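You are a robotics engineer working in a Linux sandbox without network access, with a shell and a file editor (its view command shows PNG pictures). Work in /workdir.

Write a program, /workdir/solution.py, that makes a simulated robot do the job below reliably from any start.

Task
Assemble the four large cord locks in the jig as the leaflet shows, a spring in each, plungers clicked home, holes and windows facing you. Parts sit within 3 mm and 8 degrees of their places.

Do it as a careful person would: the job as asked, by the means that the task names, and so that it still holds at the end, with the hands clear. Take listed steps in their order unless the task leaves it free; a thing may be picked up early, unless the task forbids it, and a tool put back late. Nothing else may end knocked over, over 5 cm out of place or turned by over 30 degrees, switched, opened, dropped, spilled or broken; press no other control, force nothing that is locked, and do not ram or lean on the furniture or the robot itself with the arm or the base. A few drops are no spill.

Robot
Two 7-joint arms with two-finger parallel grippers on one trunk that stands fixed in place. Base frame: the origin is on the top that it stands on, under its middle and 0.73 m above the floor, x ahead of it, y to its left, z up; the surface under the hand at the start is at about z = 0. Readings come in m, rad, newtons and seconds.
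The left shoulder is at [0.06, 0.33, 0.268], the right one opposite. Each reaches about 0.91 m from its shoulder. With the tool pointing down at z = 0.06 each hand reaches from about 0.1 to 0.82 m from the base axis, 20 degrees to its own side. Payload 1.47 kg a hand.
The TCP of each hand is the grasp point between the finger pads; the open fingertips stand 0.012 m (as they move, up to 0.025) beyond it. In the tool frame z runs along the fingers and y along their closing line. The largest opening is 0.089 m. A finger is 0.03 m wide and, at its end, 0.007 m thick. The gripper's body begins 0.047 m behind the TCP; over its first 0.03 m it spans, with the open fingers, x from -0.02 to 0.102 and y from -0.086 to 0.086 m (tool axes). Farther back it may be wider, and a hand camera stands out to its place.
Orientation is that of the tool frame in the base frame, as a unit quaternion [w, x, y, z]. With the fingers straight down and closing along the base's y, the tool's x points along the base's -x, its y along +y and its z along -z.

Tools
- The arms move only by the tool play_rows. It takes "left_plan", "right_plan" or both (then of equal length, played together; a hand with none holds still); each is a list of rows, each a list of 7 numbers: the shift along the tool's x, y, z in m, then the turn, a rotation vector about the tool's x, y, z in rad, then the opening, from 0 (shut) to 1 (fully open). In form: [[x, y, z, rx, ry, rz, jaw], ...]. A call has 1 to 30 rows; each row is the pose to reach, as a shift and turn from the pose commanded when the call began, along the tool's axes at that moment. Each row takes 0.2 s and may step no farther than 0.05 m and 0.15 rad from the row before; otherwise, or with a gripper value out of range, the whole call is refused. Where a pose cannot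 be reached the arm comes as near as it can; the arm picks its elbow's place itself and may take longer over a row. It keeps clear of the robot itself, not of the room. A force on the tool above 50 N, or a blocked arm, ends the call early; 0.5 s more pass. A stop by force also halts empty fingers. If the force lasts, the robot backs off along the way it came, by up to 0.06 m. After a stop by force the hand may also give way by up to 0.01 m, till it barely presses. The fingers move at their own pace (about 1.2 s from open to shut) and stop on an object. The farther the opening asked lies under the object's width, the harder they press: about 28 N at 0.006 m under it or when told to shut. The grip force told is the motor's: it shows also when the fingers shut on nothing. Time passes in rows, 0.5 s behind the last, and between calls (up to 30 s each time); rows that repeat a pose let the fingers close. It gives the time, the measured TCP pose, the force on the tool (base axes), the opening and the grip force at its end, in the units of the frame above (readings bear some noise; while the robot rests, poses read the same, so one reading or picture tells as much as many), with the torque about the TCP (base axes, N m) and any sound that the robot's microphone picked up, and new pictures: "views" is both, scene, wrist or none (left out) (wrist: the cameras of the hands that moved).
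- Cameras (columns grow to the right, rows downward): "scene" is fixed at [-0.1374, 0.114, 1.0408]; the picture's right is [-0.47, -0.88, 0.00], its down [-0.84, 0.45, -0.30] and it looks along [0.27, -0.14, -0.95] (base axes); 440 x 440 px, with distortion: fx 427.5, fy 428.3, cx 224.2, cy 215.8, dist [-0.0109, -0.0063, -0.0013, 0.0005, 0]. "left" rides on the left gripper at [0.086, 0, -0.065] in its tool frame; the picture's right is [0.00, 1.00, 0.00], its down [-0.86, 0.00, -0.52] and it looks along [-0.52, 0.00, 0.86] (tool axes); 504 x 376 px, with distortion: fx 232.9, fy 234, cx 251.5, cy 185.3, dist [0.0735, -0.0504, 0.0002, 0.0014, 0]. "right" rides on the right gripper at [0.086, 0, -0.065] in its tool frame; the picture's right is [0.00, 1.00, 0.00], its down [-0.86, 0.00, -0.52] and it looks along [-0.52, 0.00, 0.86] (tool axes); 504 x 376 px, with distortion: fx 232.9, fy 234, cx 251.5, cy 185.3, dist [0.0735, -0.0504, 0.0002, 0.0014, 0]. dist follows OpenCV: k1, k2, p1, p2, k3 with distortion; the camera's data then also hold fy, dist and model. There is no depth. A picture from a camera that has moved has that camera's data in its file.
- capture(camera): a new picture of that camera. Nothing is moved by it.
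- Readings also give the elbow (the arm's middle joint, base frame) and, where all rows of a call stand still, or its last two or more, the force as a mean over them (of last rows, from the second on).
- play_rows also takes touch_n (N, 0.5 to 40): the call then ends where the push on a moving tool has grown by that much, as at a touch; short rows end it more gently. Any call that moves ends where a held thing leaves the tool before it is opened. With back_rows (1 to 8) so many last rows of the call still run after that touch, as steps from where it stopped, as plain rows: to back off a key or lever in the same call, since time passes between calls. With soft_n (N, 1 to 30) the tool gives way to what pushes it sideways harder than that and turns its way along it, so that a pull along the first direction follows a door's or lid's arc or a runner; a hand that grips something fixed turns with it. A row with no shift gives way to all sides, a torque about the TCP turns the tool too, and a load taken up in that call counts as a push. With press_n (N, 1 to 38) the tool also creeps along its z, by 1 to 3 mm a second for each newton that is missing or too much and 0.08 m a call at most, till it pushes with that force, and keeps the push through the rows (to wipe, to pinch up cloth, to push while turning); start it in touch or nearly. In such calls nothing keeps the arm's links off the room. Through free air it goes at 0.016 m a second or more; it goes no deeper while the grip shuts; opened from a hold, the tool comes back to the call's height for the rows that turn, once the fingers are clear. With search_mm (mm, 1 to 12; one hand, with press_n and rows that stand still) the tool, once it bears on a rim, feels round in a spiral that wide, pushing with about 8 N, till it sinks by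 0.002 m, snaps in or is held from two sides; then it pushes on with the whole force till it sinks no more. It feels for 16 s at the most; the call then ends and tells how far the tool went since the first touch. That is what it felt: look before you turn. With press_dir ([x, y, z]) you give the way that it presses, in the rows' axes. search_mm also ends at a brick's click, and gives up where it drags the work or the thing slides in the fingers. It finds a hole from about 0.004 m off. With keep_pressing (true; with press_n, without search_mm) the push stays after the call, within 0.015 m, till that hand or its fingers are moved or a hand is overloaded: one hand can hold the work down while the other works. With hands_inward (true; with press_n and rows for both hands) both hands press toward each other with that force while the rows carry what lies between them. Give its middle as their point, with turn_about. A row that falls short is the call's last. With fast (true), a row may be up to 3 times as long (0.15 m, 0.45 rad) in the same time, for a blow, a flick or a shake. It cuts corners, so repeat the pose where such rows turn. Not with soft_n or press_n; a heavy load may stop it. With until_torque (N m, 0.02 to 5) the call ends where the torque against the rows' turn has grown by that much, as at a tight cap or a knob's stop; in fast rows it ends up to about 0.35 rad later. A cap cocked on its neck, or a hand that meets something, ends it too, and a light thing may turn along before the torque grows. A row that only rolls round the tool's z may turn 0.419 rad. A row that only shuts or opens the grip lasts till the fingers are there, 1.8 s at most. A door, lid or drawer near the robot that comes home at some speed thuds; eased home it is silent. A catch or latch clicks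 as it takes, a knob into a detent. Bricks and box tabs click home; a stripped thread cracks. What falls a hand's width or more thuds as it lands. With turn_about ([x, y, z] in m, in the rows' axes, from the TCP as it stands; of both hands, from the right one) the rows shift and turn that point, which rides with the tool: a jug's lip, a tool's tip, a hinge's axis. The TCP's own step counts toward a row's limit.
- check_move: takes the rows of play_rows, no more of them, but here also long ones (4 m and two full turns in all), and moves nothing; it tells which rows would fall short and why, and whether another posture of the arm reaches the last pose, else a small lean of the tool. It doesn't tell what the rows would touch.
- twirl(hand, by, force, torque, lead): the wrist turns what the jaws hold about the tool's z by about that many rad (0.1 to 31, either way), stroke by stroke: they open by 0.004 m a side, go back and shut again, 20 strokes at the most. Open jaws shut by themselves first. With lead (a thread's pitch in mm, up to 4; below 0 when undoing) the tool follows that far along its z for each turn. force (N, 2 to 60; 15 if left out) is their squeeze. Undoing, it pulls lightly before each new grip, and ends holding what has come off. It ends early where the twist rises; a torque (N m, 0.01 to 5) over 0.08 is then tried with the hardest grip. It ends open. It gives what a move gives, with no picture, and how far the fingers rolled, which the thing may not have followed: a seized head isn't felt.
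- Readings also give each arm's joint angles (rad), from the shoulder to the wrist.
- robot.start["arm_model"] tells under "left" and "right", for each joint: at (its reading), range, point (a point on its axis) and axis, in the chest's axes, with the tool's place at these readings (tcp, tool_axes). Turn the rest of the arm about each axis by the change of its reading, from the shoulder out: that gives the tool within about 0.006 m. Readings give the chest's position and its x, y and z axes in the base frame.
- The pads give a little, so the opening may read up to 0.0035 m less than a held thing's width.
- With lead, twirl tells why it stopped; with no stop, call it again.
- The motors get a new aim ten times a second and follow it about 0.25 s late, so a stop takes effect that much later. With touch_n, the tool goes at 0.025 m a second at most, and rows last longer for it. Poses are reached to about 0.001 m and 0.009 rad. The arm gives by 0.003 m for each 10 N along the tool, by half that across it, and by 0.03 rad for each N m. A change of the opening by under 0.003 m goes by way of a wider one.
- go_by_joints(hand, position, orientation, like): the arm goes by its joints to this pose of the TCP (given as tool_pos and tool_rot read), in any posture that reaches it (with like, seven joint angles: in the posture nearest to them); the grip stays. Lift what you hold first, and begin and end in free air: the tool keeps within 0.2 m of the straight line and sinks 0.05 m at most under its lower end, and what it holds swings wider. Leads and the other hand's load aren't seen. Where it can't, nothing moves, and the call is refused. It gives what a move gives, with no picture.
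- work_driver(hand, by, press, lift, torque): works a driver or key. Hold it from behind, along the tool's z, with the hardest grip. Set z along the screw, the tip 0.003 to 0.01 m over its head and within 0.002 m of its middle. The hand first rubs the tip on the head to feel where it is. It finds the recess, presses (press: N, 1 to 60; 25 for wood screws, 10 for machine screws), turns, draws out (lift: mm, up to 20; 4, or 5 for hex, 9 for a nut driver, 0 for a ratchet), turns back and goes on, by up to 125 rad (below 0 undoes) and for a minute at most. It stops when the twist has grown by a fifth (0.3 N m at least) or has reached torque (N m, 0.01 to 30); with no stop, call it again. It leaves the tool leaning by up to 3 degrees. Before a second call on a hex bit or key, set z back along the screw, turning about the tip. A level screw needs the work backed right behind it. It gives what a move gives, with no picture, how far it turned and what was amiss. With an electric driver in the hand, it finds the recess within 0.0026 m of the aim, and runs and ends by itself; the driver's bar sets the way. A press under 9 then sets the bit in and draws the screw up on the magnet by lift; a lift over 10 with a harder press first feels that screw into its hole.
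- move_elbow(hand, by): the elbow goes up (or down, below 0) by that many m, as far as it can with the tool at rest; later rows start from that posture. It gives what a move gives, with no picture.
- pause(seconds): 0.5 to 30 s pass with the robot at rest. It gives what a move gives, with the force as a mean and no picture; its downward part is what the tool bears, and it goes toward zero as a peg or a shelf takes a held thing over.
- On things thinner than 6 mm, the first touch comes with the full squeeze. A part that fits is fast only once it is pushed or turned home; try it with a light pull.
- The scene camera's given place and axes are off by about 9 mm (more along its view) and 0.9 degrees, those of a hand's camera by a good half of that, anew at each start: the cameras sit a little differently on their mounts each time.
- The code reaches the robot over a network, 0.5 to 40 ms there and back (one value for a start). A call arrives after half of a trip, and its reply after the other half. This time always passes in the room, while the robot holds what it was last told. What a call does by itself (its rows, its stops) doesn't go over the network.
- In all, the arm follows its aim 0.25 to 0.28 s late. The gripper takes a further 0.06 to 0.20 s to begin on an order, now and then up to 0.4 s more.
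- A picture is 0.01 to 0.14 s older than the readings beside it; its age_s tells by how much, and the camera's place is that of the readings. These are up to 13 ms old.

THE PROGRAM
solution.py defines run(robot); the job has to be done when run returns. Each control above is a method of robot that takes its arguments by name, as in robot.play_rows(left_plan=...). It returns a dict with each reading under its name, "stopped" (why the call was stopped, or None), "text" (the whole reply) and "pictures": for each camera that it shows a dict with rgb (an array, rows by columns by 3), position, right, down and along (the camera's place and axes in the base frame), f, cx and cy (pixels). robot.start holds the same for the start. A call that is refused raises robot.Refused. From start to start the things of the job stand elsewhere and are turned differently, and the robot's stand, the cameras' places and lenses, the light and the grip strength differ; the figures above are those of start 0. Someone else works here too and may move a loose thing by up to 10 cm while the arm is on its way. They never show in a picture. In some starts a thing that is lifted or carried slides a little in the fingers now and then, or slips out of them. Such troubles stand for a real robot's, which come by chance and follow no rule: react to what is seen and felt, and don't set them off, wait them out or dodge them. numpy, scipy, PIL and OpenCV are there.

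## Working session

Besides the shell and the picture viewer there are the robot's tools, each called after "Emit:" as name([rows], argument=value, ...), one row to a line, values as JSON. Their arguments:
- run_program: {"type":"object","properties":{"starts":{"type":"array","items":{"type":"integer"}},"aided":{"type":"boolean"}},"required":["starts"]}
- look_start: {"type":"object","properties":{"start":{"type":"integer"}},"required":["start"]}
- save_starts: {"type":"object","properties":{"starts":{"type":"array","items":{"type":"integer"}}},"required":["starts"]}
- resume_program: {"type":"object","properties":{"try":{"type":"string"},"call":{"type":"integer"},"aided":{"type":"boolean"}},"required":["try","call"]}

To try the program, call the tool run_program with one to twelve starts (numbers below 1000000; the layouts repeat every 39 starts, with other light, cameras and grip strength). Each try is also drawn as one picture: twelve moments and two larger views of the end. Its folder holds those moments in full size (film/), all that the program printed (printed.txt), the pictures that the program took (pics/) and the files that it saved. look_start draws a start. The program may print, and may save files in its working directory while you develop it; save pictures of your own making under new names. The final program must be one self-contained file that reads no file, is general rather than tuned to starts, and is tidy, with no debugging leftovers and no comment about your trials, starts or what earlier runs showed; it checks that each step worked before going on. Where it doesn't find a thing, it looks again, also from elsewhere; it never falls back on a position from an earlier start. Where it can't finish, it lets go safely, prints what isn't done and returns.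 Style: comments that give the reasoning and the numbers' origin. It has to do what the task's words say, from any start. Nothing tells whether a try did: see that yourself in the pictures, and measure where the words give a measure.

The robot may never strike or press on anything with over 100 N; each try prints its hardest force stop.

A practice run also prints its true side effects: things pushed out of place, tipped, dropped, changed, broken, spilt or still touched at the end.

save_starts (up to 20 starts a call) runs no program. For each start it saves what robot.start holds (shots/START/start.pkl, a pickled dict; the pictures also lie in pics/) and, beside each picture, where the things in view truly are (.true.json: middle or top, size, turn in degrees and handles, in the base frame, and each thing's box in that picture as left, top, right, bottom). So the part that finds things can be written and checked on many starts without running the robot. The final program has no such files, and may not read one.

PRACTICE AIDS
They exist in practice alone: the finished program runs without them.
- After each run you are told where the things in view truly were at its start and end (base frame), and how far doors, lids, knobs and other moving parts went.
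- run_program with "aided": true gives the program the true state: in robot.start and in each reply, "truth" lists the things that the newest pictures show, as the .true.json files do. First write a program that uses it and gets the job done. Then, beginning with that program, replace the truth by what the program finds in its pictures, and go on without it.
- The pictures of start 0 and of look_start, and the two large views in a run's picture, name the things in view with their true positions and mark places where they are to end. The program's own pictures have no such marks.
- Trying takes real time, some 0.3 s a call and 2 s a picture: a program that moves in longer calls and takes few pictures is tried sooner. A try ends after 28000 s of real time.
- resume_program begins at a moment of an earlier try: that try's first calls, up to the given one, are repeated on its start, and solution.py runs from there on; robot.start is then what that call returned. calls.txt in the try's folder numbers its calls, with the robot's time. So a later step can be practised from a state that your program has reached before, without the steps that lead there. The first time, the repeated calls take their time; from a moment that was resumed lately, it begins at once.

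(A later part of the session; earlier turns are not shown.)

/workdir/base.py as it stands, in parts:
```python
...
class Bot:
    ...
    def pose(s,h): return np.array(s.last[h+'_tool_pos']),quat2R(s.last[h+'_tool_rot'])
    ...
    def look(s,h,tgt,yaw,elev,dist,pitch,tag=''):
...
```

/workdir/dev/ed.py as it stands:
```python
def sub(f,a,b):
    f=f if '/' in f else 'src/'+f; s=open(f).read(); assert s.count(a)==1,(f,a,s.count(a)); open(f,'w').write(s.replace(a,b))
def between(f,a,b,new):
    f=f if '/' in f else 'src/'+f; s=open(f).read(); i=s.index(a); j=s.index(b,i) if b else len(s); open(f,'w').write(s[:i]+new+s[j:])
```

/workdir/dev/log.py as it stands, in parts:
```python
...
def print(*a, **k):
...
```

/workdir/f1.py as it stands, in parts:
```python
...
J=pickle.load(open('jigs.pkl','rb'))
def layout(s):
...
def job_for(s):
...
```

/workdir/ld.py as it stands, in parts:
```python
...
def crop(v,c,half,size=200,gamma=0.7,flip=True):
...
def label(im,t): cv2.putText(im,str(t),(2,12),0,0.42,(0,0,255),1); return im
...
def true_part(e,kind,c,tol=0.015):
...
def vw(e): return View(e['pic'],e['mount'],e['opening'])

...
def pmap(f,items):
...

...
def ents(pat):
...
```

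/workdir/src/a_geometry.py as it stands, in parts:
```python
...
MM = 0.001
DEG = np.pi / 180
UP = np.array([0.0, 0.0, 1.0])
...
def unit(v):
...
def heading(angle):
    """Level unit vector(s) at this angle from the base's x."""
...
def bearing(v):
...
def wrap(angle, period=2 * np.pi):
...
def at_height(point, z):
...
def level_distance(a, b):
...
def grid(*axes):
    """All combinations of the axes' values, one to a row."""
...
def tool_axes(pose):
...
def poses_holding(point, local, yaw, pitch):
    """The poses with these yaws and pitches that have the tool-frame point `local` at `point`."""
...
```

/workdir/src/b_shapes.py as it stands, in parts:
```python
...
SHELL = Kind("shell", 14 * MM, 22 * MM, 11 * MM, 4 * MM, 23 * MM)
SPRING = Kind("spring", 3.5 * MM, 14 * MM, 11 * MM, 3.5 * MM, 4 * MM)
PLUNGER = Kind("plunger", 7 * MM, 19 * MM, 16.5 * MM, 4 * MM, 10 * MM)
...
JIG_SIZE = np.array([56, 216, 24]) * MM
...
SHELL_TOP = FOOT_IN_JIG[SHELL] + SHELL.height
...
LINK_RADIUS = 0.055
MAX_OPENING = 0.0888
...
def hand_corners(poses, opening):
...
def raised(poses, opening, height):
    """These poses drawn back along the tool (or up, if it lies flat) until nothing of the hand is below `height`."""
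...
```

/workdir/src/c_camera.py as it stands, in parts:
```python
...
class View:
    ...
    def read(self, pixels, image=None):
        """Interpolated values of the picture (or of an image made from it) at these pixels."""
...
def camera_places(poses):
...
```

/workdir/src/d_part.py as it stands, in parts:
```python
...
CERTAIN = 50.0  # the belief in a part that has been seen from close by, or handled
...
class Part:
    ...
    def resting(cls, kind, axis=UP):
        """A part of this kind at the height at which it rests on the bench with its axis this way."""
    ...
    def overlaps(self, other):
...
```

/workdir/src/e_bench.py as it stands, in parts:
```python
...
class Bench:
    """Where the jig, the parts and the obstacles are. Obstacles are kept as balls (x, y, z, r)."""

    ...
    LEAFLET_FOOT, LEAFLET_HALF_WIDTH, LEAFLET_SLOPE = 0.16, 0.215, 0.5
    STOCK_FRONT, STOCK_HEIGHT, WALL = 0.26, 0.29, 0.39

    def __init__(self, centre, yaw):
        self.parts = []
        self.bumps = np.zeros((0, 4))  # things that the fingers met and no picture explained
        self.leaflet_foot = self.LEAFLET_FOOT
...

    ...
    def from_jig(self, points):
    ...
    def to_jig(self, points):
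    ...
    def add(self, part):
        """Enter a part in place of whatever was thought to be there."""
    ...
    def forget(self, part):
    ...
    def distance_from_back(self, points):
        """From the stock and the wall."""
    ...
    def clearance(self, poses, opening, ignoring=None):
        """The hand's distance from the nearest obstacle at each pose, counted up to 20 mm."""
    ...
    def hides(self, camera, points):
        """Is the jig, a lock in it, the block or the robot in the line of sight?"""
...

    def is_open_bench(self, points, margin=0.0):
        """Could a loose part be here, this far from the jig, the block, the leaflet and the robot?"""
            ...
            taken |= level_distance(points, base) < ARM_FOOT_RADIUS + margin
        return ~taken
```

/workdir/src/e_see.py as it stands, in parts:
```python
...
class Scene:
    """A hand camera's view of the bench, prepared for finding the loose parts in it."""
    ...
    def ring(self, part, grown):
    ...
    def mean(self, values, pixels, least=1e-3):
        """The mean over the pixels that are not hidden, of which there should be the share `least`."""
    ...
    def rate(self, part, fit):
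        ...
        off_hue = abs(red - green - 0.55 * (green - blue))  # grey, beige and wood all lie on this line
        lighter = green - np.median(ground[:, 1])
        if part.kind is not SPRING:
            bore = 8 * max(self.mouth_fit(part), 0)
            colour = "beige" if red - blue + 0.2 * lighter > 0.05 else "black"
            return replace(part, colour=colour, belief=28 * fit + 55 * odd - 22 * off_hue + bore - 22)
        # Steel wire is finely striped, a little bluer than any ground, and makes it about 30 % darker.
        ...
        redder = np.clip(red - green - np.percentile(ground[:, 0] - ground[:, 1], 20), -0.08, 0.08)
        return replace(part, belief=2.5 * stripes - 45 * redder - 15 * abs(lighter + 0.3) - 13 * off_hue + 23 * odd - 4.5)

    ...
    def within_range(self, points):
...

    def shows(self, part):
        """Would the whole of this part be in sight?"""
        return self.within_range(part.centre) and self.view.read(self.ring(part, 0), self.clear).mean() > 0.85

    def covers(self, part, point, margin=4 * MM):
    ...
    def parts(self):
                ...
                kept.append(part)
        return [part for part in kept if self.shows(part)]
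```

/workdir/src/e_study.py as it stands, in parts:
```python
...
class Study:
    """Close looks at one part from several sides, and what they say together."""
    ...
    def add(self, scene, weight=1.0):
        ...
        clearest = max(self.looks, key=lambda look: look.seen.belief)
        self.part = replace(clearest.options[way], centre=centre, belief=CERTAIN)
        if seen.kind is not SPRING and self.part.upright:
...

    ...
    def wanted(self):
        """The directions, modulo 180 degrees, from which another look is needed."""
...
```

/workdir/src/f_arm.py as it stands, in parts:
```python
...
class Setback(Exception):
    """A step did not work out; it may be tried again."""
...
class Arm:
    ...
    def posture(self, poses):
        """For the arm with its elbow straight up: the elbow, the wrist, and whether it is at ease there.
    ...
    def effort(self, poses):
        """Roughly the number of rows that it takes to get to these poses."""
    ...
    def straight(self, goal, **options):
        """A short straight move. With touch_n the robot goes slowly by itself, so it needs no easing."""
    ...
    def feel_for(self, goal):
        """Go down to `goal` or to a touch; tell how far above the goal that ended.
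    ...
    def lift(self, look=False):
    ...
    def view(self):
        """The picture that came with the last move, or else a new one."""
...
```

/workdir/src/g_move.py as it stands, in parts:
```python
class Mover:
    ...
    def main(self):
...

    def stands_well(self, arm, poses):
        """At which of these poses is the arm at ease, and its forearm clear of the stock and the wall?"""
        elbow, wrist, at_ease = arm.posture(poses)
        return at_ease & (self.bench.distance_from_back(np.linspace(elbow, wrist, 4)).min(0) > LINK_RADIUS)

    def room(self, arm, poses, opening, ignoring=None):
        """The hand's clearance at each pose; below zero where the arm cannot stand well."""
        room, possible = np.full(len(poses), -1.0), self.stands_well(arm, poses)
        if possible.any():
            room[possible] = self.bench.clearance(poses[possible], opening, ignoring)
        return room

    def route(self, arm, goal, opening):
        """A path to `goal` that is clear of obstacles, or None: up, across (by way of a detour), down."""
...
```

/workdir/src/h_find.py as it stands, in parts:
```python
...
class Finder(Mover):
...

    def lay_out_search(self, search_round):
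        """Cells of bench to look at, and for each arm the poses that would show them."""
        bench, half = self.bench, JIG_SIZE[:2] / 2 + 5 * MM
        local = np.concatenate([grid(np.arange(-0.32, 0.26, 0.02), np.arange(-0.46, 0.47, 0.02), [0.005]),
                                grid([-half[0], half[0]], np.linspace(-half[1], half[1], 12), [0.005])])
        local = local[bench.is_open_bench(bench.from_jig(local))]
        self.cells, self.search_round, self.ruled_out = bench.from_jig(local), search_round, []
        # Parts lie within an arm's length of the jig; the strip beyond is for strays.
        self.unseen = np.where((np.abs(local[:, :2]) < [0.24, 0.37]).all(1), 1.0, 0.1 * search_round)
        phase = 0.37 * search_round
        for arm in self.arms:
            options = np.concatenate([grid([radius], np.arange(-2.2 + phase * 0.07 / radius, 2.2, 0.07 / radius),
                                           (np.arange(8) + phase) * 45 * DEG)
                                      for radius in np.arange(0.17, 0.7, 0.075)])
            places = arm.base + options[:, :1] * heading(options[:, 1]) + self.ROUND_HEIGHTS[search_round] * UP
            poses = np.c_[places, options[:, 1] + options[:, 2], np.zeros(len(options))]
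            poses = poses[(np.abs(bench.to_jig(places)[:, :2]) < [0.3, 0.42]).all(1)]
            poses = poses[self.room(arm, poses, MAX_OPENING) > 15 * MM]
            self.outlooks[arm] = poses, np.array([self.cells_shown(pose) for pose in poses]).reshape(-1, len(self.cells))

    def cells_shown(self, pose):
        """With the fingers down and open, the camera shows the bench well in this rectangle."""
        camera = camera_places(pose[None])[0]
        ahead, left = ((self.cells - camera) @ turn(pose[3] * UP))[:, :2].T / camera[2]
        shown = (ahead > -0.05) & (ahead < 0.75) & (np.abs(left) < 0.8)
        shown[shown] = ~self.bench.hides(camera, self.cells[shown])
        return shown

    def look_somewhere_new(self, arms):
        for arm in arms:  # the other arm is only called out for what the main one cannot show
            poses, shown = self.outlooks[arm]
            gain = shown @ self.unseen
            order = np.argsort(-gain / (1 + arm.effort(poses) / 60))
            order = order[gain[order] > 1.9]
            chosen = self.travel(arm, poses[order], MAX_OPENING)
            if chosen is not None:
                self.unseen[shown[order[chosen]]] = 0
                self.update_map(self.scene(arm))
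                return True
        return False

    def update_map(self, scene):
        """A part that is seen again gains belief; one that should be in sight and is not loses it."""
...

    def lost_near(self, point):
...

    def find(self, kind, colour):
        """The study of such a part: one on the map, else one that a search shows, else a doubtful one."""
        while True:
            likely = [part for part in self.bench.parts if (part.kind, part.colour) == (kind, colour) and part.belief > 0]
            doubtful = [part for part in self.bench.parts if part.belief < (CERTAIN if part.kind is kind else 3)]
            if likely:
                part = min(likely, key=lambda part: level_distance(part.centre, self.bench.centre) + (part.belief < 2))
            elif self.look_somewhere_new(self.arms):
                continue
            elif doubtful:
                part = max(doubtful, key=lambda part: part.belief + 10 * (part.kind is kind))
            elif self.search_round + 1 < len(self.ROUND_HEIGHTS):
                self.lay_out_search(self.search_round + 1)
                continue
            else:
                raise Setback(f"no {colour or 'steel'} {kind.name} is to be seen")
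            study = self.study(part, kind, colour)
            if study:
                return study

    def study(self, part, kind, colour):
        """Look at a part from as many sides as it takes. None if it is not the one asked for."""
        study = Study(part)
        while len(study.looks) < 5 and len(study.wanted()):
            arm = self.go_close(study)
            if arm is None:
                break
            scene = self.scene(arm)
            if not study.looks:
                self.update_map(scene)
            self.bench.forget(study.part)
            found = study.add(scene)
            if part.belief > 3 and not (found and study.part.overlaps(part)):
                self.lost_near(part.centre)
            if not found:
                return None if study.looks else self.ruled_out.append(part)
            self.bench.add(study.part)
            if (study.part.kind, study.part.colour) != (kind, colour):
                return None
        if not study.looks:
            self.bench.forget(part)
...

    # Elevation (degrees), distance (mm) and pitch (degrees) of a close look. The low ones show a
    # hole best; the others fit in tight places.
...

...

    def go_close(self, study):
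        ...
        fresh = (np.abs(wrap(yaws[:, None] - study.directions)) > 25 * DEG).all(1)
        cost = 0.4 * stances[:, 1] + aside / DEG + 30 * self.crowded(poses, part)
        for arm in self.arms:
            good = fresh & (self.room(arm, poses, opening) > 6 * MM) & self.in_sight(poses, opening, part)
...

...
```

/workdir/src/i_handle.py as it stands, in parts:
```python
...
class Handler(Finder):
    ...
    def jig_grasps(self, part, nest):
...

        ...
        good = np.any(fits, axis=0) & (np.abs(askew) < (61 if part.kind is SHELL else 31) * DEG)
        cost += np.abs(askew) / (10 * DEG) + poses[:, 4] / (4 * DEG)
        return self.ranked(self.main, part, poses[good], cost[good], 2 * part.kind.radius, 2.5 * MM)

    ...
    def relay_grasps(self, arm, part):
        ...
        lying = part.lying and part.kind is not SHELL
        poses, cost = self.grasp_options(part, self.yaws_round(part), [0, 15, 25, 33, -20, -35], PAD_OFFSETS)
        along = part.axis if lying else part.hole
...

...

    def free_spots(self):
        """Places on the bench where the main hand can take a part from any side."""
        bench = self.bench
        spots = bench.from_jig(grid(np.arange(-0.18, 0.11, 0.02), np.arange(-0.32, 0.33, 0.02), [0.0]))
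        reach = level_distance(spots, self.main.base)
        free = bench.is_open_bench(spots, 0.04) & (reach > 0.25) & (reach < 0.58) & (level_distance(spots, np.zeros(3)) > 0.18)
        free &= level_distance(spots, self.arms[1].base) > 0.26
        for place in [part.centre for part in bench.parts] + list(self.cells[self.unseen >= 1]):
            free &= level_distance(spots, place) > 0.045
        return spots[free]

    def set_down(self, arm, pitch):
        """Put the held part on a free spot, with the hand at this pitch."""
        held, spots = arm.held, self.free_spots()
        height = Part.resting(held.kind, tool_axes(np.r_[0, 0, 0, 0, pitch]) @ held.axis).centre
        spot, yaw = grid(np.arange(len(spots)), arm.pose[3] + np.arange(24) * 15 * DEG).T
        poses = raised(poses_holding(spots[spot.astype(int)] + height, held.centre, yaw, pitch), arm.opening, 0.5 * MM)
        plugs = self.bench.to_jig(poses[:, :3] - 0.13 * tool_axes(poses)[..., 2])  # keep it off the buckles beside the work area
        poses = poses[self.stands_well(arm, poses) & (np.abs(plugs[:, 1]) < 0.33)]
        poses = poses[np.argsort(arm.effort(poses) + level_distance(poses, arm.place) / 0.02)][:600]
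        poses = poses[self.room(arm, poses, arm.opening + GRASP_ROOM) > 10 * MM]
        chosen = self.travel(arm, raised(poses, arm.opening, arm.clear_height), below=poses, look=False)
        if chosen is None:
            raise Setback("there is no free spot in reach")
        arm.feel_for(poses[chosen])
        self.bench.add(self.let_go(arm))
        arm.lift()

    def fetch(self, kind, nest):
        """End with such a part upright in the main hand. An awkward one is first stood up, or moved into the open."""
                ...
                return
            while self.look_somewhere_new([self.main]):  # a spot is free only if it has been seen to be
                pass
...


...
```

View /workdir/v/a.png

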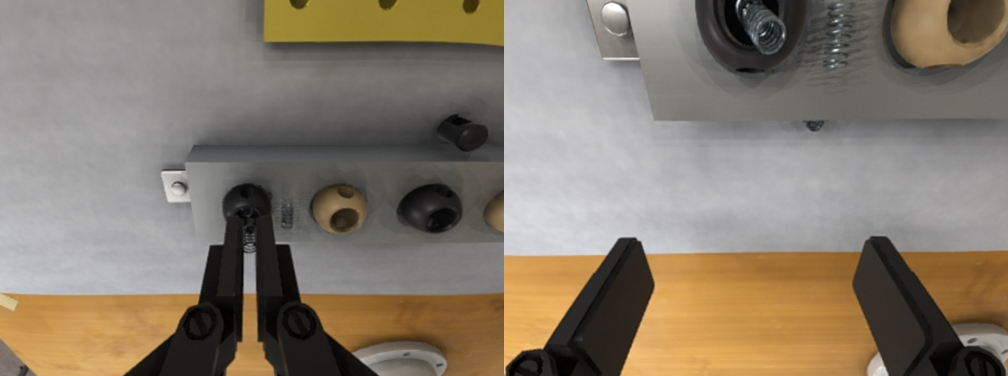

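```bash
cd /workdir && cat > /tmp/e1.py <<'E'
import sys; sys.path.insert(0,'dev')
from ed import *
# work area
sub('e_bench.py','''    STOCK_FRONT, STOCK_HEIGHT, WALL = 0.26, 0.29, 0.39
''','''    STOCK_FRONT, STOCK_HEIGHT, WALL = 0.26, 0.29, 0.39
    # The lock parts are set out in this area; a stray may be 0.1 m beyond it. To the right of it
    # lie the buckles of the next station.
    AREA_FRONT, AREA_RIGHT, AREA_LEFT, STRAY = -0.25, -0.365, 0.37, 0.1
''')
sub('e_bench.py','''    def is_open_bench(self, points, margin=0.0):''','''    def beyond_area(self, points):
        """How far outside the area of the lock parts; below zero inside."""
        ahead, left, _ = np.moveaxis(self.to_jig(points), -1, 0)
        return np.max([self.AREA_FRONT - ahead, self.AREA_RIGHT - left, left - self.AREA_LEFT], axis=0)

    def is_open_bench(self, points, margin=0.0):''')
sub('e_bench.py','''        return ~taken''','''        return ~taken & (self.beyond_area(points) < self.STRAY)''')
sub('e_see.py','''        lighter = green - np.median(ground[:, 1])
''','''        lighter = green - np.median(ground[:, 1])
        prior = -6 * (self.bench.beyond_area(part.centre) > 0)
''')
sub('e_see.py','belief=28 * fit','belief=prior + 28 * fit')
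sub('e_see.py','''        return replace(part, belief=2.5 * stripes - 45 * redder - 15 * abs(lighter + 0.3) - 13 * off_hue + 23 * odd - 4.5)''',
'''        shade = 45 * redder + 15 * abs(lighter + 0.3) + 13 * off_hue
        return replace(part, belief=prior + 2.5 * stripes - shade + 23 * odd - 4.5)''')
sub('e_see.py','''    def shows(self, part):
        """Would the whole of this part be in sight?"""
        return self.within_range(part.centre) and self.view.read(self.ring(part, 0), self.clear).mean() > 0.85
''','''    def shows(self, part, share=0.85):
        """Would this part be in sight, with so much of its outline?"""
        return self.within_range(part.centre) and self.view.read(self.ring(part, 0), self.clear).mean() > share
''')
sub('e_see.py','''        return [part for part in kept if self.shows(part)]''',
'''        # One that is half hidden is worth a closer look, but no more than that.
        return [part if self.shows(part) else replace(part, belief=min(part.belief, 0)) for part in kept if self.shows(part, 0.55)]''')
sub('e_study.py','''        self.part = replace(clearest.options[way], centre=centre, belief=CERTAIN)''',
'''        belief = sum(look.seen.belief for look in self.looks)
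        self.part = replace(clearest.options[way], centre=centre, belief=CERTAIN if belief >= 3 else belief)''')

between('h_find.py','    def lay_out_search','    def update_map','''    def lay_out_search(self, search_round):
        """Cells of bench to look at, and for each arm the poses that would show them."""
        bench, half = self.bench, JIG_SIZE[:2] / 2 + 2 * MM
        cells = bench.from_jig(np.concatenate([
            grid(np.arange(-0.34, 0.26, 0.02), np.arange(-0.46, 0.47, 0.02), [0.005]),
            grid([-half[0], half[0]], np.linspace(-half[1], half[1], 12), [0.002])]))  # the foot of the jig's walls
        self.cells, self.search_round, self.ruled_out = cells[bench.is_open_bench(cells)], search_round, []
        self.unseen = np.where(bench.beyond_area(self.cells) < 0, 1.0, 0.1 * search_round)
        phase = 0.37 * search_round
        # Radius, camera's direction and pitch. To see the foot of its own base, an arm has to lean its hand.
        stances = np.concatenate([grid(np.arange(0.17, 0.7, 0.075), (np.arange(8) + phase) * 45 * DEG, [0.0]),
                                  grid([0.17, 0.21, 0.245], np.array([135, 180, 225]) * DEG, [30 * DEG])])
        options = np.concatenate([grid([radius], np.arange(-2.2 + phase * 0.07 / radius, 2.2, 0.07 / radius), [facing], [pitch])
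                                  for radius, facing, pitch in stances])
        radius, azimuth, facing, pitch = options.T
        for arm in self.arms:
            places = arm.base + radius[:, None] * heading(azimuth) + self.ROUND_HEIGHTS[search_round] * UP
            poses = np.c_[places, azimuth + facing, pitch][bench.beyond_area(places) < 0.05]
            poses = poses[self.room(arm, poses, MAX_OPENING) > 15 * MM]
            self.outlooks[arm] = poses, np.array([self.cells_shown(pose) for pose in poses]).reshape(-1, len(self.cells))

    def cells_shown(self, pose):
        """The cells that the camera shows well: beside and before the open fingers, near, and not too flatly."""
        camera = camera_places(pose[None])[0]
        sight = self.cells - camera
        back, left, depth = (sight @ tool_axes(pose)).T
        shown = (back < 0.05 * depth) & (back > -0.75 * depth) & (np.abs(left) < 0.8 * depth)
        shown &= (np.linalg.norm(sight, axis=1) < Scene.RANGE - 0.01) & (unit(sight)[:, 2] < -0.55)
        shown[shown] = ~self.bench.hides(camera, self.cells[shown])
        return shown

    def look_somewhere_new(self, arm):
        poses, shown = self.outlooks[arm]
        gain = shown @ self.unseen
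        order = np.argsort(-gain / (1 + arm.effort(poses) / 60))
        order = order[gain[order] > 1.9]
        chosen = self.travel(arm, poses[order], MAX_OPENING)
        if chosen is None:
            self.outlooks[arm] = np.delete(poses, order[:10], 0), np.delete(shown, order[:10], 0)
            return len(order) > 10
        self.unseen[shown[order[chosen]]] = 0
        self.update_map(self.scene(arm))
        return True

''')
between('h_find.py','    def find(self','    # Elevation','''    def find(self, kind, colour):
        """The study of such a part. The likelier and cheaper ways of finding one are tried first."""
        tried = []
        while True:
            untried = [part for part in self.bench.parts if not any(part.overlaps(other) for other in tried)]
            likely = [part for part in untried if (part.kind, part.colour) == (kind, colour) and part.belief > 0]
            doubtful = sorted((part for part in untried if part.belief < CERTAIN), key=lambda part: -part.belief)
            alike = [part for part in doubtful if part.kind is kind]
            if likely:
                part = min(likely, key=lambda part: level_distance(part.centre, self.bench.centre) + (part.belief < 2))
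            elif self.look_somewhere_new(self.main):
                continue
            elif alike:
                part = alike[0]
            elif self.look_somewhere_new(self.arms[1]):
                continue
            elif doubtful:
                part = doubtful[0]
            elif self.search_round + 1 < len(self.ROUND_HEIGHTS):
                self.lay_out_search(self.search_round + 1)
                tried = []
                continue
            else:
                raise Setback(f"no {colour or 'steel'} {kind.name} is to be seen")
            tried.append(part)
            study = self.study(part, kind, colour)
            if study:
                return study

    def study(self, part, kind, colour):
        """Look at a part from as many sides as it takes. None unless it proves to be the one asked for."""
        study = Study(part)
        while len(study.looks) < 5 and len(study.wanted()):
            arm = self.go_close(study)
            if arm is None:
                break
            scene = self.scene(arm)
            if not study.looks:
                self.update_map(scene)
            self.bench.forget(study.part)
            found = study.add(scene)
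            if part.belief > 3 and not (found and study.part.overlaps(part)):
                self.lost_near(part.centre)
            if not found:
                return None if study.looks else self.ruled_out.append(part)
            self.bench.add(study.part)
            if (study.part.kind, study.part.colour) != (kind, colour):
                return None
        return study if study.looks and study.part.belief >= CERTAIN else None

''')
sub('h_find.py','''        cost = 0.4 * stances[:, 1] + aside / DEG + 30 * self.crowded(poses, part)
''','''        rim = at_height(part.centre, 1 * MM) + (part.kind.radius + 2 * MM) * heading(np.arange(8) * 45 * DEG)
        rim = rim[self.bench.is_open_bench(rim)]
        hidden = self.bench.hides(camera_places(poses)[:, None], rim).any(1)
        cost = 0.4 * stances[:, 1] + aside / DEG + 30 * self.crowded(poses, part) + 30 * hidden
''')
sub('i_handle.py','look_somewhere_new([self.main])','look_somewhere_new(self.main)')

between('g_move.py','    def stands_well','    def room','''    def stands_well(self, arm, poses):
        """At which of these poses is the arm at ease, and clear of the stock, the wall and the rest of the robot?"""
        elbow, wrist, at_ease = arm.posture(poses)
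        clear = self.bench.distance_from_back(np.linspace(elbow, wrist, 4)).min(0) > LINK_RADIUS
        # Where the hand leans, the robot swings the elbow out to that side.
        swung = elbow - 0.3 * at_height(tool_axes(poses)[..., 2], 0)
        clear &= self.bench.to_jig(swung)[:, 0] < self.bench.WALL - 0.12
        # check_move refuses to bring the forearm closer than this to the pole or to the other arm.
        forearm = np.linspace(arm.base, wrist, 12)
        clear &= level_distance(forearm, np.zeros(3)).min(0) > 0.11
        return at_ease & clear & (level_distance(forearm, arm.base * [1, -1, 1]).min(0) > 0.15)

''')
sub('i_handle.py','''        cost += np.abs(askew) / (10 * DEG) + poses[:, 4] / (4 * DEG)
''','''        if part.kind is SHELL:  # the lower corner of the pads decides how far it has to drop into the nest
            good &= (local[:, 0] < 6.5 * MM) & (local[:, 0] > np.where(poses[:, 4] > 0, -3.5, -6.5) * MM)
        cost += np.abs(askew) / (10 * DEG) + poses[:, 4] / (4 * DEG)
''')
E
python /tmp/e1.py && cat f1.py && grep -n "set_jaw\|feel_for" runs/019_start54/trace.txt | head -8 | cut -c1-170
```

```text
# offline feasibility: for each layout and part, what kind of grasp is there?
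from ld import *
import json
J=pickle.load(open('jigs.pkl','rb'))
def layout(s):
    T={}
    for f in glob.glob(f'shots/{s}/pics/*.true.json'):
        d=json.load(open(f)); d=d if isinstance(d,list) else d.get('things',d)
        for t in d: T[(t['name'],tuple(t['centre']))]=t
    return list(T.values())
class R: pass
def job_for(s):
    r=R(); r.start=pickle.load(open(f'shots/{s}/start.pkl','rb')); j=Job(r); T=layout(s); c,y=J[s][:2]
    y=round(y/(45*DEG))*45*DEG
    for t in T:
        if t['name']=='spring block': c=at_height(t['centre'],0)-0.095*heading(y)
    j.bench=Bench(c,y); j.arms.sort(key=lambda a:level_distance(a.base,c)); j.cells=np.zeros((0,3)); j.unseen=np.zeros(0)
    for t in locks({'truth':T}):
        k=K[t['name'].split()[-1]]; j.bench.add(Part(k,None,np.array(t['centre']),hole=None if k is SPRING else heading((t['yaw']+90)*DEG),belief=50))
    return j
def work(s):
    j=job_for(s); o=[]; t=time.time()
    nest=min(j.bench.nests,key=lambda n:level_distance(n.centre,j.main.base))
    for p in list(j.bench.parts):
        g=j.jig_grasps(p,nest).poses
        if len(g): o.append(f"{g[0,4]/DEG:.0f}"); continue
        o.append(p.kind.name[:2]+('R' if len(j.relay_grasps(j.main,p).poses) else 'O' if len(j.relay_grasps(j.arms[1],p).poses) else 'XXX'))
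    sp=j.free_spots(); a=j.main
    spot,yaw=grid(np.arange(len(sp)),np.arange(24)*15*DEG).T; P=poses_holding(sp[spot.astype(int)]+0.008*UP,np.array([-.016,0,.022]),yaw,FLATTEST_PITCH); P=raised(P,.007,.0005)
    P=P[j.stands_well(a,P)&(np.abs(j.bench.to_jig(P[:,:3]-0.13*tool_axes(P)[...,2])[:,1])<.33)]; n=(j.room(a,P[:600],.015)>.01).sum()
    return f"{s}: {' '.join(o)} spots {len(sp)} flat {n}/{len(P)} {time.time()-t:.0f}s"
if __name__=='__main__': print('\n'.join(pmap(work,range(39))))
27:21 [87+1.8] seat_shell/fetch/pick/close_on/feel_for/straight t66 l 7 [191.4 410.1  27.8] [-151.2   15.1] o 0.0363 g 0.0 F [-0.6, -0.3, 0.5] 
28:22 [89+1.8] seat_shell/fetch/pick/close_on/set_jaw t67 l 1 [191.7 410.3  28.1] [-151.7   15.2] o 0.0267 g 7.8 F [-0.2, -1.0, 4.2] 
31:25 [98+1.0] seat_shell/feel_for/straight t73 l 1 [280.8 443.6  53. ] [-179.7   15.1] o 0.0267 g 7.7 F [1.0, -0.4, -0.1] 
32:26 [99+1.0] seat_shell/let_go/set_jaw t74 l 1 [280.9 443.6  53. ] [-179.7   15.1] o 0.0342 g 0.2 F [-0.4, 0.2, 0.3] 
41:33 [117+1.6] seat_shell/fetch/pick/close_on/feel_for/straight t91 l 7 [216.9 315.3  28.2] [178.1  15.1] o 0.0358 g 0.1 F [0.9, -0.1, 0.9] 
42:34 [119+1.8] seat_shell/fetch/pick/close_on/set_jaw t93 l 1 [216.8 315.3  28.2] [178.1  15.1] o 0.0267 g 8.2 F [0.5, -0.3, 0.0] 
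45:37 [129+1.1] seat_shell/feel_for/straight t99 l 1 [275.7 401.1  53. ] [-149.8   14.8] o 0.0267 g 8.4 F [0.1, -0.4, 0.8] 
46:38 [130+1.5] seat_shell/let_go/set_jaw t100 l 1 [275.6 401.1  52.9] [-149.8   14.8] o 0.0346 g 0.1 F [0.2, 0.1, -0.4] 
```

```bash
cd /workdir && cat > /tmp/e2.py <<'E'
import sys; sys.path.insert(0,'dev')
from ed import *
between('i_handle.py','    def jig_grasps','    def righting_grasps','''    def jig_grasps(self, part, nest):
        """Grasps of an upright part with which the main hand can also put it into that nest."""
        poses, cost = self.grasp_options(part, self.yaws_round(part), [0, 6, 11, 15], PAD_OFFSETS)
        pitch = poses[:, 4]
        askew = 0 * cost if part.hole is None else wrap(poses[:, 3] - bearing(part.hole), np.pi)
        local = ((part.centre - poses[:, :3])[:, None] @ tool_axes(poses))[:, 0]
        over = at_height(nest.centre, SHELL_TOP + part.kind.height / 2 - (8 * MM if part.kind is SHELL else 0))
        good = np.any([self.room(self.main, poses_holding(over, local, self.bench.yaw + askew + way, pitch), 0.036) > 2 * MM
                       for way in (0, np.pi)], axis=0)
        # Pads on a shell's holes, or on the flats by a plunger's windows, would twist it.
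        good &= np.abs(askew) < (61 if part.kind is SHELL else 31) * DEG
        if part.kind is SHELL:  # it drops into the nest by as much as the pads reach below its middle
            drop = part.centre[2] - hand_corners(poses, 2 * SHELL.radius)[..., 2].min(1)
            good &= (np.abs(local[:, 0]) < 6.5 * MM) & (drop < 8.2 * MM)
            cost += drop / MM
        # The hand leans more than a little only where the nest is too close to the arm's base for it to stand straight.
        good &= pitch < pitch[good].min(initial=np.inf) + 7 * DEG
        cost += np.abs(askew) / (10 * DEG) + pitch / (4 * DEG)
        return self.ranked(self.main, part, poses[good], cost[good], 2 * part.kind.radius, 2.5 * MM)

''')
E
python /tmp/e2.py && time python f1.py
```

```text
0: 0 0 shR 0 0 0 6 plR 6 spots 66 flat 8/104 8s
1: 0 0 shR 0 shR 0 shR 0 0 0 0 spots 118 flat 49/376 7s
2: 0 0 shR 0 0 shR 0 0 0 0 0 spots 120 flat 90/366 7s
3: 0 0 0 0 0 0 0 0 spots 175 flat 246/603 6s
4: 0 0 0 0 0 0 0 0 plR spots 169 flat 166/530 6s
5: 0 0 0 6 0 0 plR 0 0 0 spots 52 flat 0/83 7s
6: 0 shR 0 6 0 plR 0 0 spots 119 flat 8/309 8s
7: 0 0 0 spR shR 0 0 0 plR spots 171 flat 32/373 9s
8: 0 6 0 0 0 shR 0 0 6 0 6 spots 40 flat 2/90 7s
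9: 0 0 0 0 0 0 0 plR 0 0 spots 124 flat 131/427 7s
10: shR 0 0 0 0 0 0 0 plR 0 spots 52 flat 1/49 8s
11: 0 0 0 spR shR 0 0 0 0 0 0 spots 79 flat 19/154 7s
12: 0 shR 0 6 0 0 plR 0 0 plR spots 78 flat 19/143 9s
13: 11 11 11 11 15 15 15 11 spots 126 flat 185/331 1s
14: 0 0 0 0 6 0 0 0 6 0 6 spots 149 flat 155/499 7s
15: shR 6 shR shR spXXX 6 6 6 6 6 plR spots 154 flat 101/205 5s
16: 0 6 0 0 0 0 0 0 0 plR 0 spots 52 flat 2/100 6s
17: shR 0 shR 6 shR 0 0 0 0 0 0 spots 54 flat 0/84 6s
18: 6 6 0 shR 0 0 0 0 0 0 spots 46 flat 0/88 6s
19: shR 0 6 0 0 0 0 0 0 0 spots 55 flat 3/98 5s
20: 0 0 0 0 0 0 0 0 0 plR 0 spots 92 flat 3/328 6s
21: 6 0 6 6 6 6 6 plR 6 plR 6 spots 130 flat 11/131 4s
22: 0 6 0 0 0 0 0 0 0 spots 136 flat 233/664 6s
23: shR 0 6 6 0 spR 0 plR 0 0 spots 184 flat 106/432 7s
24: 6 0 0 0 0 0 0 plR plO spots 173 flat 65/349 7s
25: shR 0 0 0 0 plR 0 0 0 spots 157 flat 53/456 6s
26: 0 spR 0 0 0 0 plR 0 0 0 spots 160 flat 314/697 5s
27: 0 0 0 shR 0 0 0 0 spots 107 flat 13/273 4s
28: 0 0 shR 0 0 0 0 spots 123 flat 16/426 4s
29: 6 0 0 0 0 0 0 0 0 6 spots 102 flat 22/366 6s
30: 6 0 0 0 0 0 0 0 6 spots 136 flat 42/463 5s
31: 0 0 0 0 0 6 0 0 spots 45 flat 2/70 4s
32: 6 6 0 0 0 0 0 0 0 0 0 0 spots 163 flat 147/408 5s
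33: 0 spR 0 0 0 0 6 plXXX 6 plR 0 spots 200 flat 119/510 8s
34: 6 0 0 0 0 0 0 plR 0 plR 0 spots 56 flat 4/112 6s
35: 6 11 6 6 0 6 plR 0 spots 169 flat 241/406 3s
36: shR 0 6 0 0 0 plR 0 0 plR spots 141 flat 86/401 9s
37: 0 6 0 spR 0 0 0 0 0 0 0 spots 45 flat 2/91 6s
38: 0 0 0 0 0 0 plR plR 6 spots 92 flat 23/322 5s
real	2m1.758s
user	3m33.269s
sys	0m22.634s
```

```bash
cd /workdir && cat > f2.py <<'E'
from f1 import *
def parts(j,a,P):
    elbow,wrist,ease=a.posture(P); b=j.bench
    c1=b.distance_from_back(np.linspace(elbow,wrist,4)).min(0)>LINK_RADIUS
    sw=elbow-0.3*at_height(tool_axes(P)[...,2],0); c2=b.to_jig(sw)[:,0]<b.WALL-0.12
    f=np.linspace(a.base,wrist,12); c3=level_distance(f,np.zeros(3)).min(0)>0.11; c4=level_distance(f,a.base*[1,-1,1]).min(0)>0.15
    return ease,c1,c2,c3,c4
for s,kind in ((15,SPRING),(33,PLUNGER)):
    j=job_for(s); a=j.main
    for p in j.bench.parts:
        if p.kind is kind and not len(j.relay_grasps(a,p).poses):
            print(s,p.centre,j.bench.to_jig(p.centre),level_distance(p.centre,a.base))
            for a in j.arms:
                P,c=j.grasp_options(p,j.yaws_round(p),[0,15,25,33,-20,-35],PAD_OFFSETS); C=parts(j,a,P); cl=j.bench.clearance(P,2*kind.radius+.008,p)
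                print(len(P),[c.sum() for c in C],'clear',(cl>.0007).sum(),[(c&(cl>.0007)).sum() for c in C],(np.all(C,0)&(cl>.0007)).sum(), cl[np.all(C,0)].max(initial=-1))
for s in (5,17,18,10,8):
    j=job_for(s); a=j.main; sp=j.free_spots()
    spot,yaw=grid(np.arange(len(sp)),np.arange(24)*15*DEG).T; P=poses_holding(sp[spot.astype(int)]+0.008*UP,np.array([-.016,0,.022]),yaw,FLATTEST_PITCH); P=raised(P,.007,.0005)
    C=parts(j,a,P); P0=C[0]; cl=np.zeros(len(P)); cl[P0]=j.bench.clearance(P[P0],.015); pl=np.abs(j.bench.to_jig(P[:,:3]-0.13*tool_axes(P)[...,2])[:,1])<.33
    print(s,j.bench.centre,len(P),'ease',P0.sum(),'clear',(cl>.01).sum(),[(c&(cl>.01)).sum() for c in (*C[1:],pl)])
E
python f2.py
```

```text
15 [0.227 0.405 0.007] [-0.0335  0.021   0.007 ] 0.18306829326784035
3120 [np.int64(1068), np.int64(3120), np.int64(3120), np.int64(3120), np.int64(3120)] clear 14 [np.int64(0), np.int64(14), np.int64(14), np.int64(14), np.int64(14)] 0 0.0
3120 [np.int64(645), np.int64(3120), np.int64(3120), np.int64(2426), np.int64(1578)] clear 14 [np.int64(0), np.int64(14), np.int64(14), np.int64(8), np.int64(0)] 0 0.0
33 [0.355 0.291 0.01 ] [ 0.0165 -0.0815  0.01  ] 0.2975667992233004
3120 [np.int64(2171), np.int64(3120), np.int64(3120), np.int64(3120), np.int64(3120)] clear 0 [np.int64(0), np.int64(0), np.int64(0), np.int64(0), np.int64(0)] 0 0.0
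3120 [np.int64(1619), np.int64(3120), np.int64(3120), np.int64(3120), np.int64(3110)] clear 0 [np.int64(0), np.int64(0), np.int64(0), np.int64(0), np.int64(0)] 0 0.0
5 [0.265 0.07  0.   ] 1248 ease 257 clear 12 [np.int64(12), np.int64(12), np.int64(1), np.int64(10), np.int64(12)]
17 [0.265 0.07  0.   ] 1296 ease 214 clear 19 [np.int64(19), np.int64(19), np.int64(0), np.int64(18), np.int64(19)]
18 [0.265 0.07  0.   ] 1104 ease 201 clear 10 [np.int64(10), np.int64(10), np.int64(0), np.int64(9), np.int64(10)]
10 [0.2745 0.0935 0.    ] 1248 ease 129 clear 10 [np.int64(10), np.int64(10), np.int64(4), np.int64(10), np.int64(7)]
8 [0.265 0.07  0.   ] 960 ease 213 clear 16 [np.int64(16), np.int64(16), np.int64(2), np.int64(16), np.int64(16)]
```

```bash
cd /workdir && cat > f3.py <<'E'
from f1 import *
import collections
C=collections.defaultdict(list)
for s in range(39):
    j=job_for(s)
    for t in layout(s):
        if 'large lock' not in t['name']: C[t['name']].append(j.bench.to_jig(np.array(t['centre'])))
    if not any(t['name']=='spring block' for t in layout(s)): print('no block',s,J[s])
for k,v in C.items(): v=np.array(v); print(k,len(v),v.min(0),v.max(0))
print(J[33],[t for t in layout(33) if 'block' in t['name']])
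E
python f3.py
```

```text
no block 3 (array([0.3135, 0.4165, 0.    ]), np.float64(0.0))
no block 4 (array([0.311, 0.413, 0.   ]), np.float64(0.0))
no block 7 (array([0.316, 0.351, 0.   ]), np.float64(0.017453292519943098))
no block 10 (array([0.2745, 0.0935, 0.    ]), np.float64(0.0))
no block 11 (array([0.2735, 0.0925, 0.    ]), np.float64(0.017453292519943098))
no block 13 (array([0.214 , 0.4475, 0.    ]), np.float64(0.017453292519943098))
no block 15 (array([0.2605, 0.384 , 0.    ]), np.float64(0.0))
no block 21 (array([0.2655, 0.3325, 0.    ]), np.float64(0.0))
no block 23 (array([0.31 , 0.369, 0.   ]), np.float64(0.017453292519943098))
no block 24 (array([0.308, 0.355, 0.   ]), np.float64(0.017453292519943098))
no block 25 (array([0.2934, 0.4117, 0.    ]), np.float64(0.03490658503988664))
no block 26 (array([0.3065, 0.455 , 0.    ]), np.float64(0.0))
no block 32 (array([0.3209, 0.3858, 0.    ]), np.float64(0.0))
no block 33 (array([0.3385, 0.3725, 0.    ]), np.float64(-0.017453292519943098))
no block 35 (array([0.267, 0.414, 0.   ]), np.float64(0.0))
no block 37 (array([0.2615, 0.073 , 0.    ]), np.float64(0.0))
lock spring 75 [-0.2085 -0.304   0.003 ] [0.16  0.287 0.007]
stock carton 81 [0.2965 0.2535 0.021 ] [0.3235 0.283  0.147 ]
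cord lock leaflet 28 [ 0.2615 -0.0305  0.133 ] [0.297 0.005 0.133]
spring block 23 [ 0.095 -0.     0.006] [0.095 0.    0.006]
cord spool 53 [ 0.2616 -0.439   0.038 ] [ 0.3585 -0.2475  0.038 ]
blue buckle body 13 [ 0.0826 -0.4788  0.006 ] [ 0.1195 -0.4405  0.006 ]
yellow buckle body 16 [ 0.0006 -0.4058  0.006 ] [ 0.0375 -0.3675  0.006 ]
black buckle body 12 [ 0.0006 -0.4778  0.007 ] [ 0.0375 -0.4395  0.007 ]
green buckle body 10 [-0.0755 -0.4028  0.006 ] [-0.045  -0.3645  0.006 ]
red buckle body 2 [-0.0613 -0.4617  0.006 ] [-0.0605 -0.4585  0.006 ]
buckle leaflet 3 [ 0.2606 -0.694   0.133 ] [ 0.29   -0.6775  0.133 ]
(array([0.3385, 0.3725, 0.    ]), np.float64(-0.017453292519943098)) []
```

View /workdir/shots/33/pics/000_scene.png

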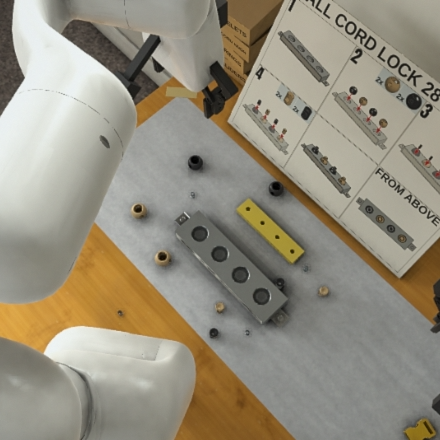

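```bash
cd /workdir && cat > /tmp/e3.py <<'E'
import sys; sys.path.insert(0,'dev')
from ed import *
sub('i_handle.py','[0, 15, 25, 33, -20, -35]','[0, 7, 15, 25, 33, -20, -35]')
between('i_handle.py','    def free_spots','    def fetch','''    def free_spots(self):
        """Places on the bench where the main hand can take a part from any side."""
        bench = self.bench
        spots = bench.from_jig(grid(np.arange(-0.22, 0.11, 0.02), np.arange(-0.32, 0.33, 0.02), [0.0]))
        reach = level_distance(spots, self.main.base)
        free = bench.is_open_bench(spots, 0.035) & (reach > 0.25) & (reach < 0.6) & (level_distance(spots, np.zeros(3)) > 0.17)
        free &= level_distance(spots, self.arms[1].base) > 0.25
        for place in [part.centre for part in bench.parts if part.belief > 0] + list(self.cells[self.unseen >= 1]):
            free &= level_distance(spots, place) > 0.04
        return spots[free]

    def set_down(self, arm, pitch):
        """Put the held part on a free spot, with the hand at this pitch."""
        held, spots = arm.held, self.free_spots()
        height = Part.resting(held.kind, tool_axes(np.r_[0, 0, 0, 0, pitch]) @ held.axis).centre
        spot, yaw = grid(np.arange(len(spots)), arm.pose[3] + np.arange(36) * 10 * DEG).T
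        poses = raised(poses_holding(spots[spot.astype(int)] + height, held.centre, yaw, pitch), arm.opening, 0.5 * MM)
        # A hand that lies flat must not lie where the map ends.
        poses = poses[self.stands_well(arm, poses) & (self.bench.beyond_area(poses[:, :3] - 0.13 * tool_axes(poses)[..., 2]) < -0.03)]
        poses = poses[np.argsort(arm.effort(poses) + level_distance(poses, arm.place) / 0.02)][:1000]
        poses = poses[self.room(arm, poses, arm.opening + GRASP_ROOM) > 6 * MM]
        chosen = self.travel(arm, raised(poses, arm.opening, arm.clear_height), below=poses, look=False)
        if chosen is None:
            raise Setback("there is no free spot in reach")
        arm.feel_for(poses[chosen])
        self.bench.add(self.let_go(arm))
        arm.lift()

''')
sub('./f1.py','np.arange(24)*15*DEG','np.arange(36)*10*DEG')
sub('./f1.py',"(np.abs(j.bench.to_jig(P[:,:3]-0.13*tool_axes(P)[...,2])[:,1])<.33)]; n=(j.room(a,P[:600],.015)>.01).sum()","(j.bench.beyond_area(P[:,:3]-0.13*tool_axes(P)[...,2])<-.03)]; n=(j.room(a,P[:1000],.015)>.006).sum()")
E
python /tmp/e3.py && cat > f4.py <<'E'
from f1 import *
print('\n'.join(pmap(work,[5,6,8,10,15,16,17,18,19,20,31,34,37])))
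E
python f4.py; cat > q3.py <<'E'
from ld import *
ims=[]
for r,i,e in ents('019_*'):
    if e['tag'].endswith('look_at') and r[-2:] in ('54','57','61','60'):
        c=Bench(*e['jig']).nests[e['nest']-1].centre; t=true_part(e,'shell',c)
        ims.append(label(crop(vw(e),at_height(c,0.031),0.024,150,0.6),f"{r[-2:]} #{i} n{e['nest']} t{t and t['tilt']}"))
while len(ims)%7: ims.append(0*ims[0])
cv2.imwrite('v/a.png',np.vstack([np.hstack(ims[i:i+7]) for i in range(0,len(ims),7)]))
E
python q3.py
```

```text
5: 0 0 0 6 0 0 plR 0 0 0 spots 68 flat 4/188 7s
6: 0 shR 0 6 0 plR 0 0 spots 139 flat 28/578 7s
8: 0 6 0 0 0 shR 0 0 6 0 6 spots 59 flat 5/198 6s
10: shR 0 0 0 0 0 0 0 plR 0 spots 71 flat 2/164 7s
15: shR 6 shR shR spXXX 6 6 6 6 6 plR spots 172 flat 171/330 5s
16: 0 6 0 0 0 0 0 0 0 plR 0 spots 68 flat 11/224 7s
17: shR 0 shR 6 shR 0 0 0 0 0 0 spots 65 flat 4/176 6s
18: 6 6 0 shR 0 0 0 0 0 0 spots 60 flat 3/188 7s
19: shR 0 6 0 0 0 0 0 0 0 spots 65 flat 6/206 5s
20: 0 0 0 0 0 0 0 0 0 plR 0 spots 114 flat 20/586 6s
31: 0 0 0 0 0 6 0 0 spots 62 flat 8/160 4s
34: 6 0 0 0 0 0 0 plR 0 plR 0 spots 71 flat 18/222 7s
37: 0 6 0 spR 0 0 0 0 0 0 0 spots 58 flat 9/165 6s
```

View /workdir/v/a.png

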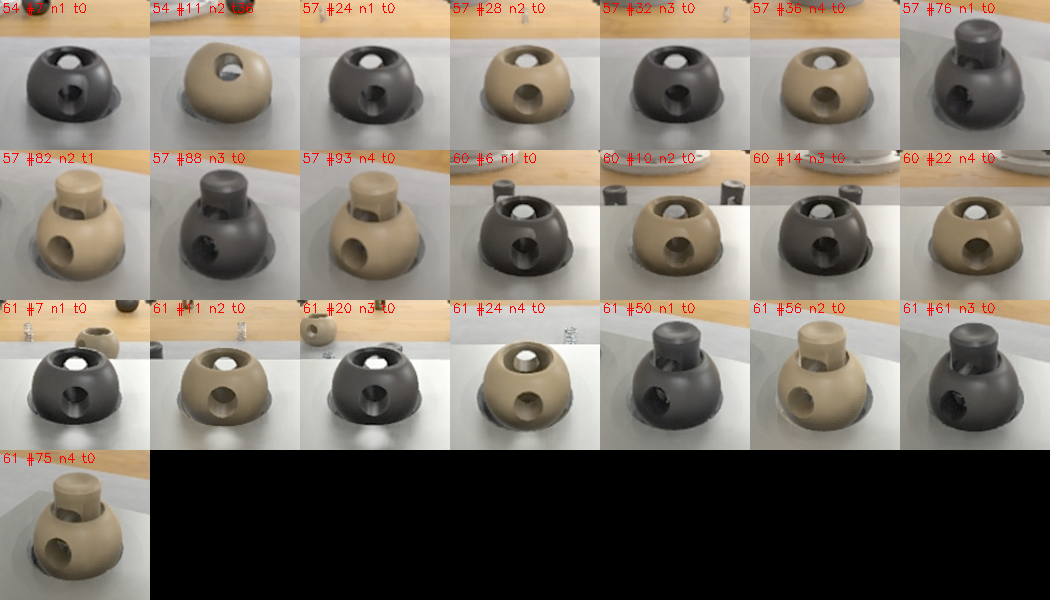

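```bash
cd /workdir && for f in runs/01[1-9]*/trace.txt runs/01[1-7]*/printed.txt; do grep -H -B3 "left the tool" $f | cut -c1-190 | sed 's/runs\///; s/\/trace.txt//; s/\/printed.txt//' | grep -v '#' ; done | sed 's/  */ /g' | cut -c1-170; grep -h -o "[a-z ]*held thing[^']*" runs/019_start61/trace.txt | head -3; grep -c . runs/019_start61/calls.txt; sed -n 1,3p runs/019_start61/calls.txt | cut -c1-200
```

```text
019_start57-169 [531+1.1] drop_spring/bring_over/raise_elbow move_elbow [[-0.027, 0.3811, 0.552], [-0.0827, -0.3445, 0.53]] t: 439.6 left_tool_pos: [0.2584, 0.3559, 0.032
019_start57-171 [532+4.6] drop_spring/bring_over t444 l 19 [328.6 163.9 94. ] [163.7 5.9] o 0.0036 g 0.0 F [0.1, -0.1, 0.2] 
019_start57-setback: the steel spring slipped out of the fingers
019_start57:172 [537+0.7] recover/lift/straight t445 l 1 [328.5 164.2 94. ] [163.7 5.8] o 0.0036 g 0.0 F [1.0, 0.6, 0.6] {'stopped': 'stopped in row 1 (left hand): the he
019_start61-217 [605+1.6] click_plunger/fetch/pick/close_on/feel_for/straight t516 r 4 [ 573.3 -266.6 37.4] [-101.8 0. ] o 0.0215 g 0.1 F [-0.1, 0.0, 0.2] 
019_start61-218 [607+1.1] click_plunger/fetch/pick/close_on/set_jaw t517 r 1 [ 573.2 -266.6 37.4] [-101.2 0. ] o 0.0146 g 11.7 F [-0.3, -0.2, 0.6] 
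019_start61-219 [608+1.3] click_plunger/bring_over/raise_elbow move_elbow [[-0.0744, 0.3311, 0.5321], [0.2367, -0.3469, 0.5043]] t: 517.7 left_tool_pos: [0.2857, 0.5567, 
019_start61:221 [609+5.6] click_plunger/bring_over t523 r 22 [ 467.2 -354.3 92.8] [141.2 -0.1] o 0.0093 g 0.1 F [0.2, -0.3, 0.6] {'stopped': 'stopped in row 22 (right han
--
019_start61- add seen beige plunger [ 484.8 -336.6 9.5] b5.0 -> beige plunger [ 484.9 -336.3 9.5] b50.0 y63.5 hs0.61 es3.10
019_start61-232 [644+1.6] click_plunger/fetch/pick/close_on/feel_for/straight t550 r 4 [ 483.4 -336.6 37.4] [-26.2 -0.1] o 0.0217 g 0.1 F [-0.5, 0.3, -0.4] 
019_start61-233 [646+1.0] click_plunger/fetch/pick/close_on/set_jaw t551 r 1 [ 483.5 -336.6 37.6] [-26.2 0. ] o 0.0143 g 11.6 F [1.0, 0.5, 0.9] 
019_start61:235 [648+7.0] click_plunger/bring_over t558 r 27 [ 423.1 -374.8 93.5] [172.1 0. ] o 0.0102 g 0.0 F [0.6, 0.2, 0.0] {'stopped': 'stopped in row 27 (right hand)
011_start54-79 [196+1.6] seat_shell/fetch/pick/close_on/straight t157 l 5 [ 82.2 551.4 31.1] [-129.9 -0. ] o 0.0352 F [0.2, -0.1, -1.3] 
011_start54-80 [198+1.4] seat_shell/fetch/pick/close_on/set_jaw t158 l 1 [ 82.2 551.2 31. ] [-129.9 -0. ] o 0.0267 F [-0.2, -0.1, -0.1] 
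011_start54:82 [199+6.0] seat_shell/bring_over/travel/move t162 l 29 [222.7 466. 88.7] [-157.9 0.3] o 0.0235 F [0.6, 0.5, -0.7] {'stopped': 'stopped in row 15 (left han
017_start44- add seen steel spring [365.2 324.6 7. ] b5.7 -> steel spring [365.2 324.6 7. ] b50.0 hs0.00
017_start44-125 [417+1.9] drop_spring/fetch/pick/close_on/straight t325 l 5 [364.6 324.8 32.5] [-30.2 0.1] o 0.0143 g 0.1 F [-0.1, 0.1, 0.6] 
017_start44-126 [419+1.0] drop_spring/fetch/pick/close_on/set_jaw t326 l 1 [364.6 324.8 32.5] [-30.2 0.1] o 0.0067 g 3.2 F [-0.3, 0.4, -0.7] 
017_start44:128 [420+5.7] drop_spring/bring_over t330 l 19 [360.1 152.3 93.3] [-106.8 0.2] o 0.0053 g 0.1 F [-0.4, 0.5, 0.5] {'stopped': 'stopped in row 19 (left hand): 
 the held thing left the tool; the commanded pose is now th
 the held thing left the tool; the commanded pose is now th
258
1 3.0 s check_move
2 8.9 s play_rows
3 10.0 s move_elbow
```

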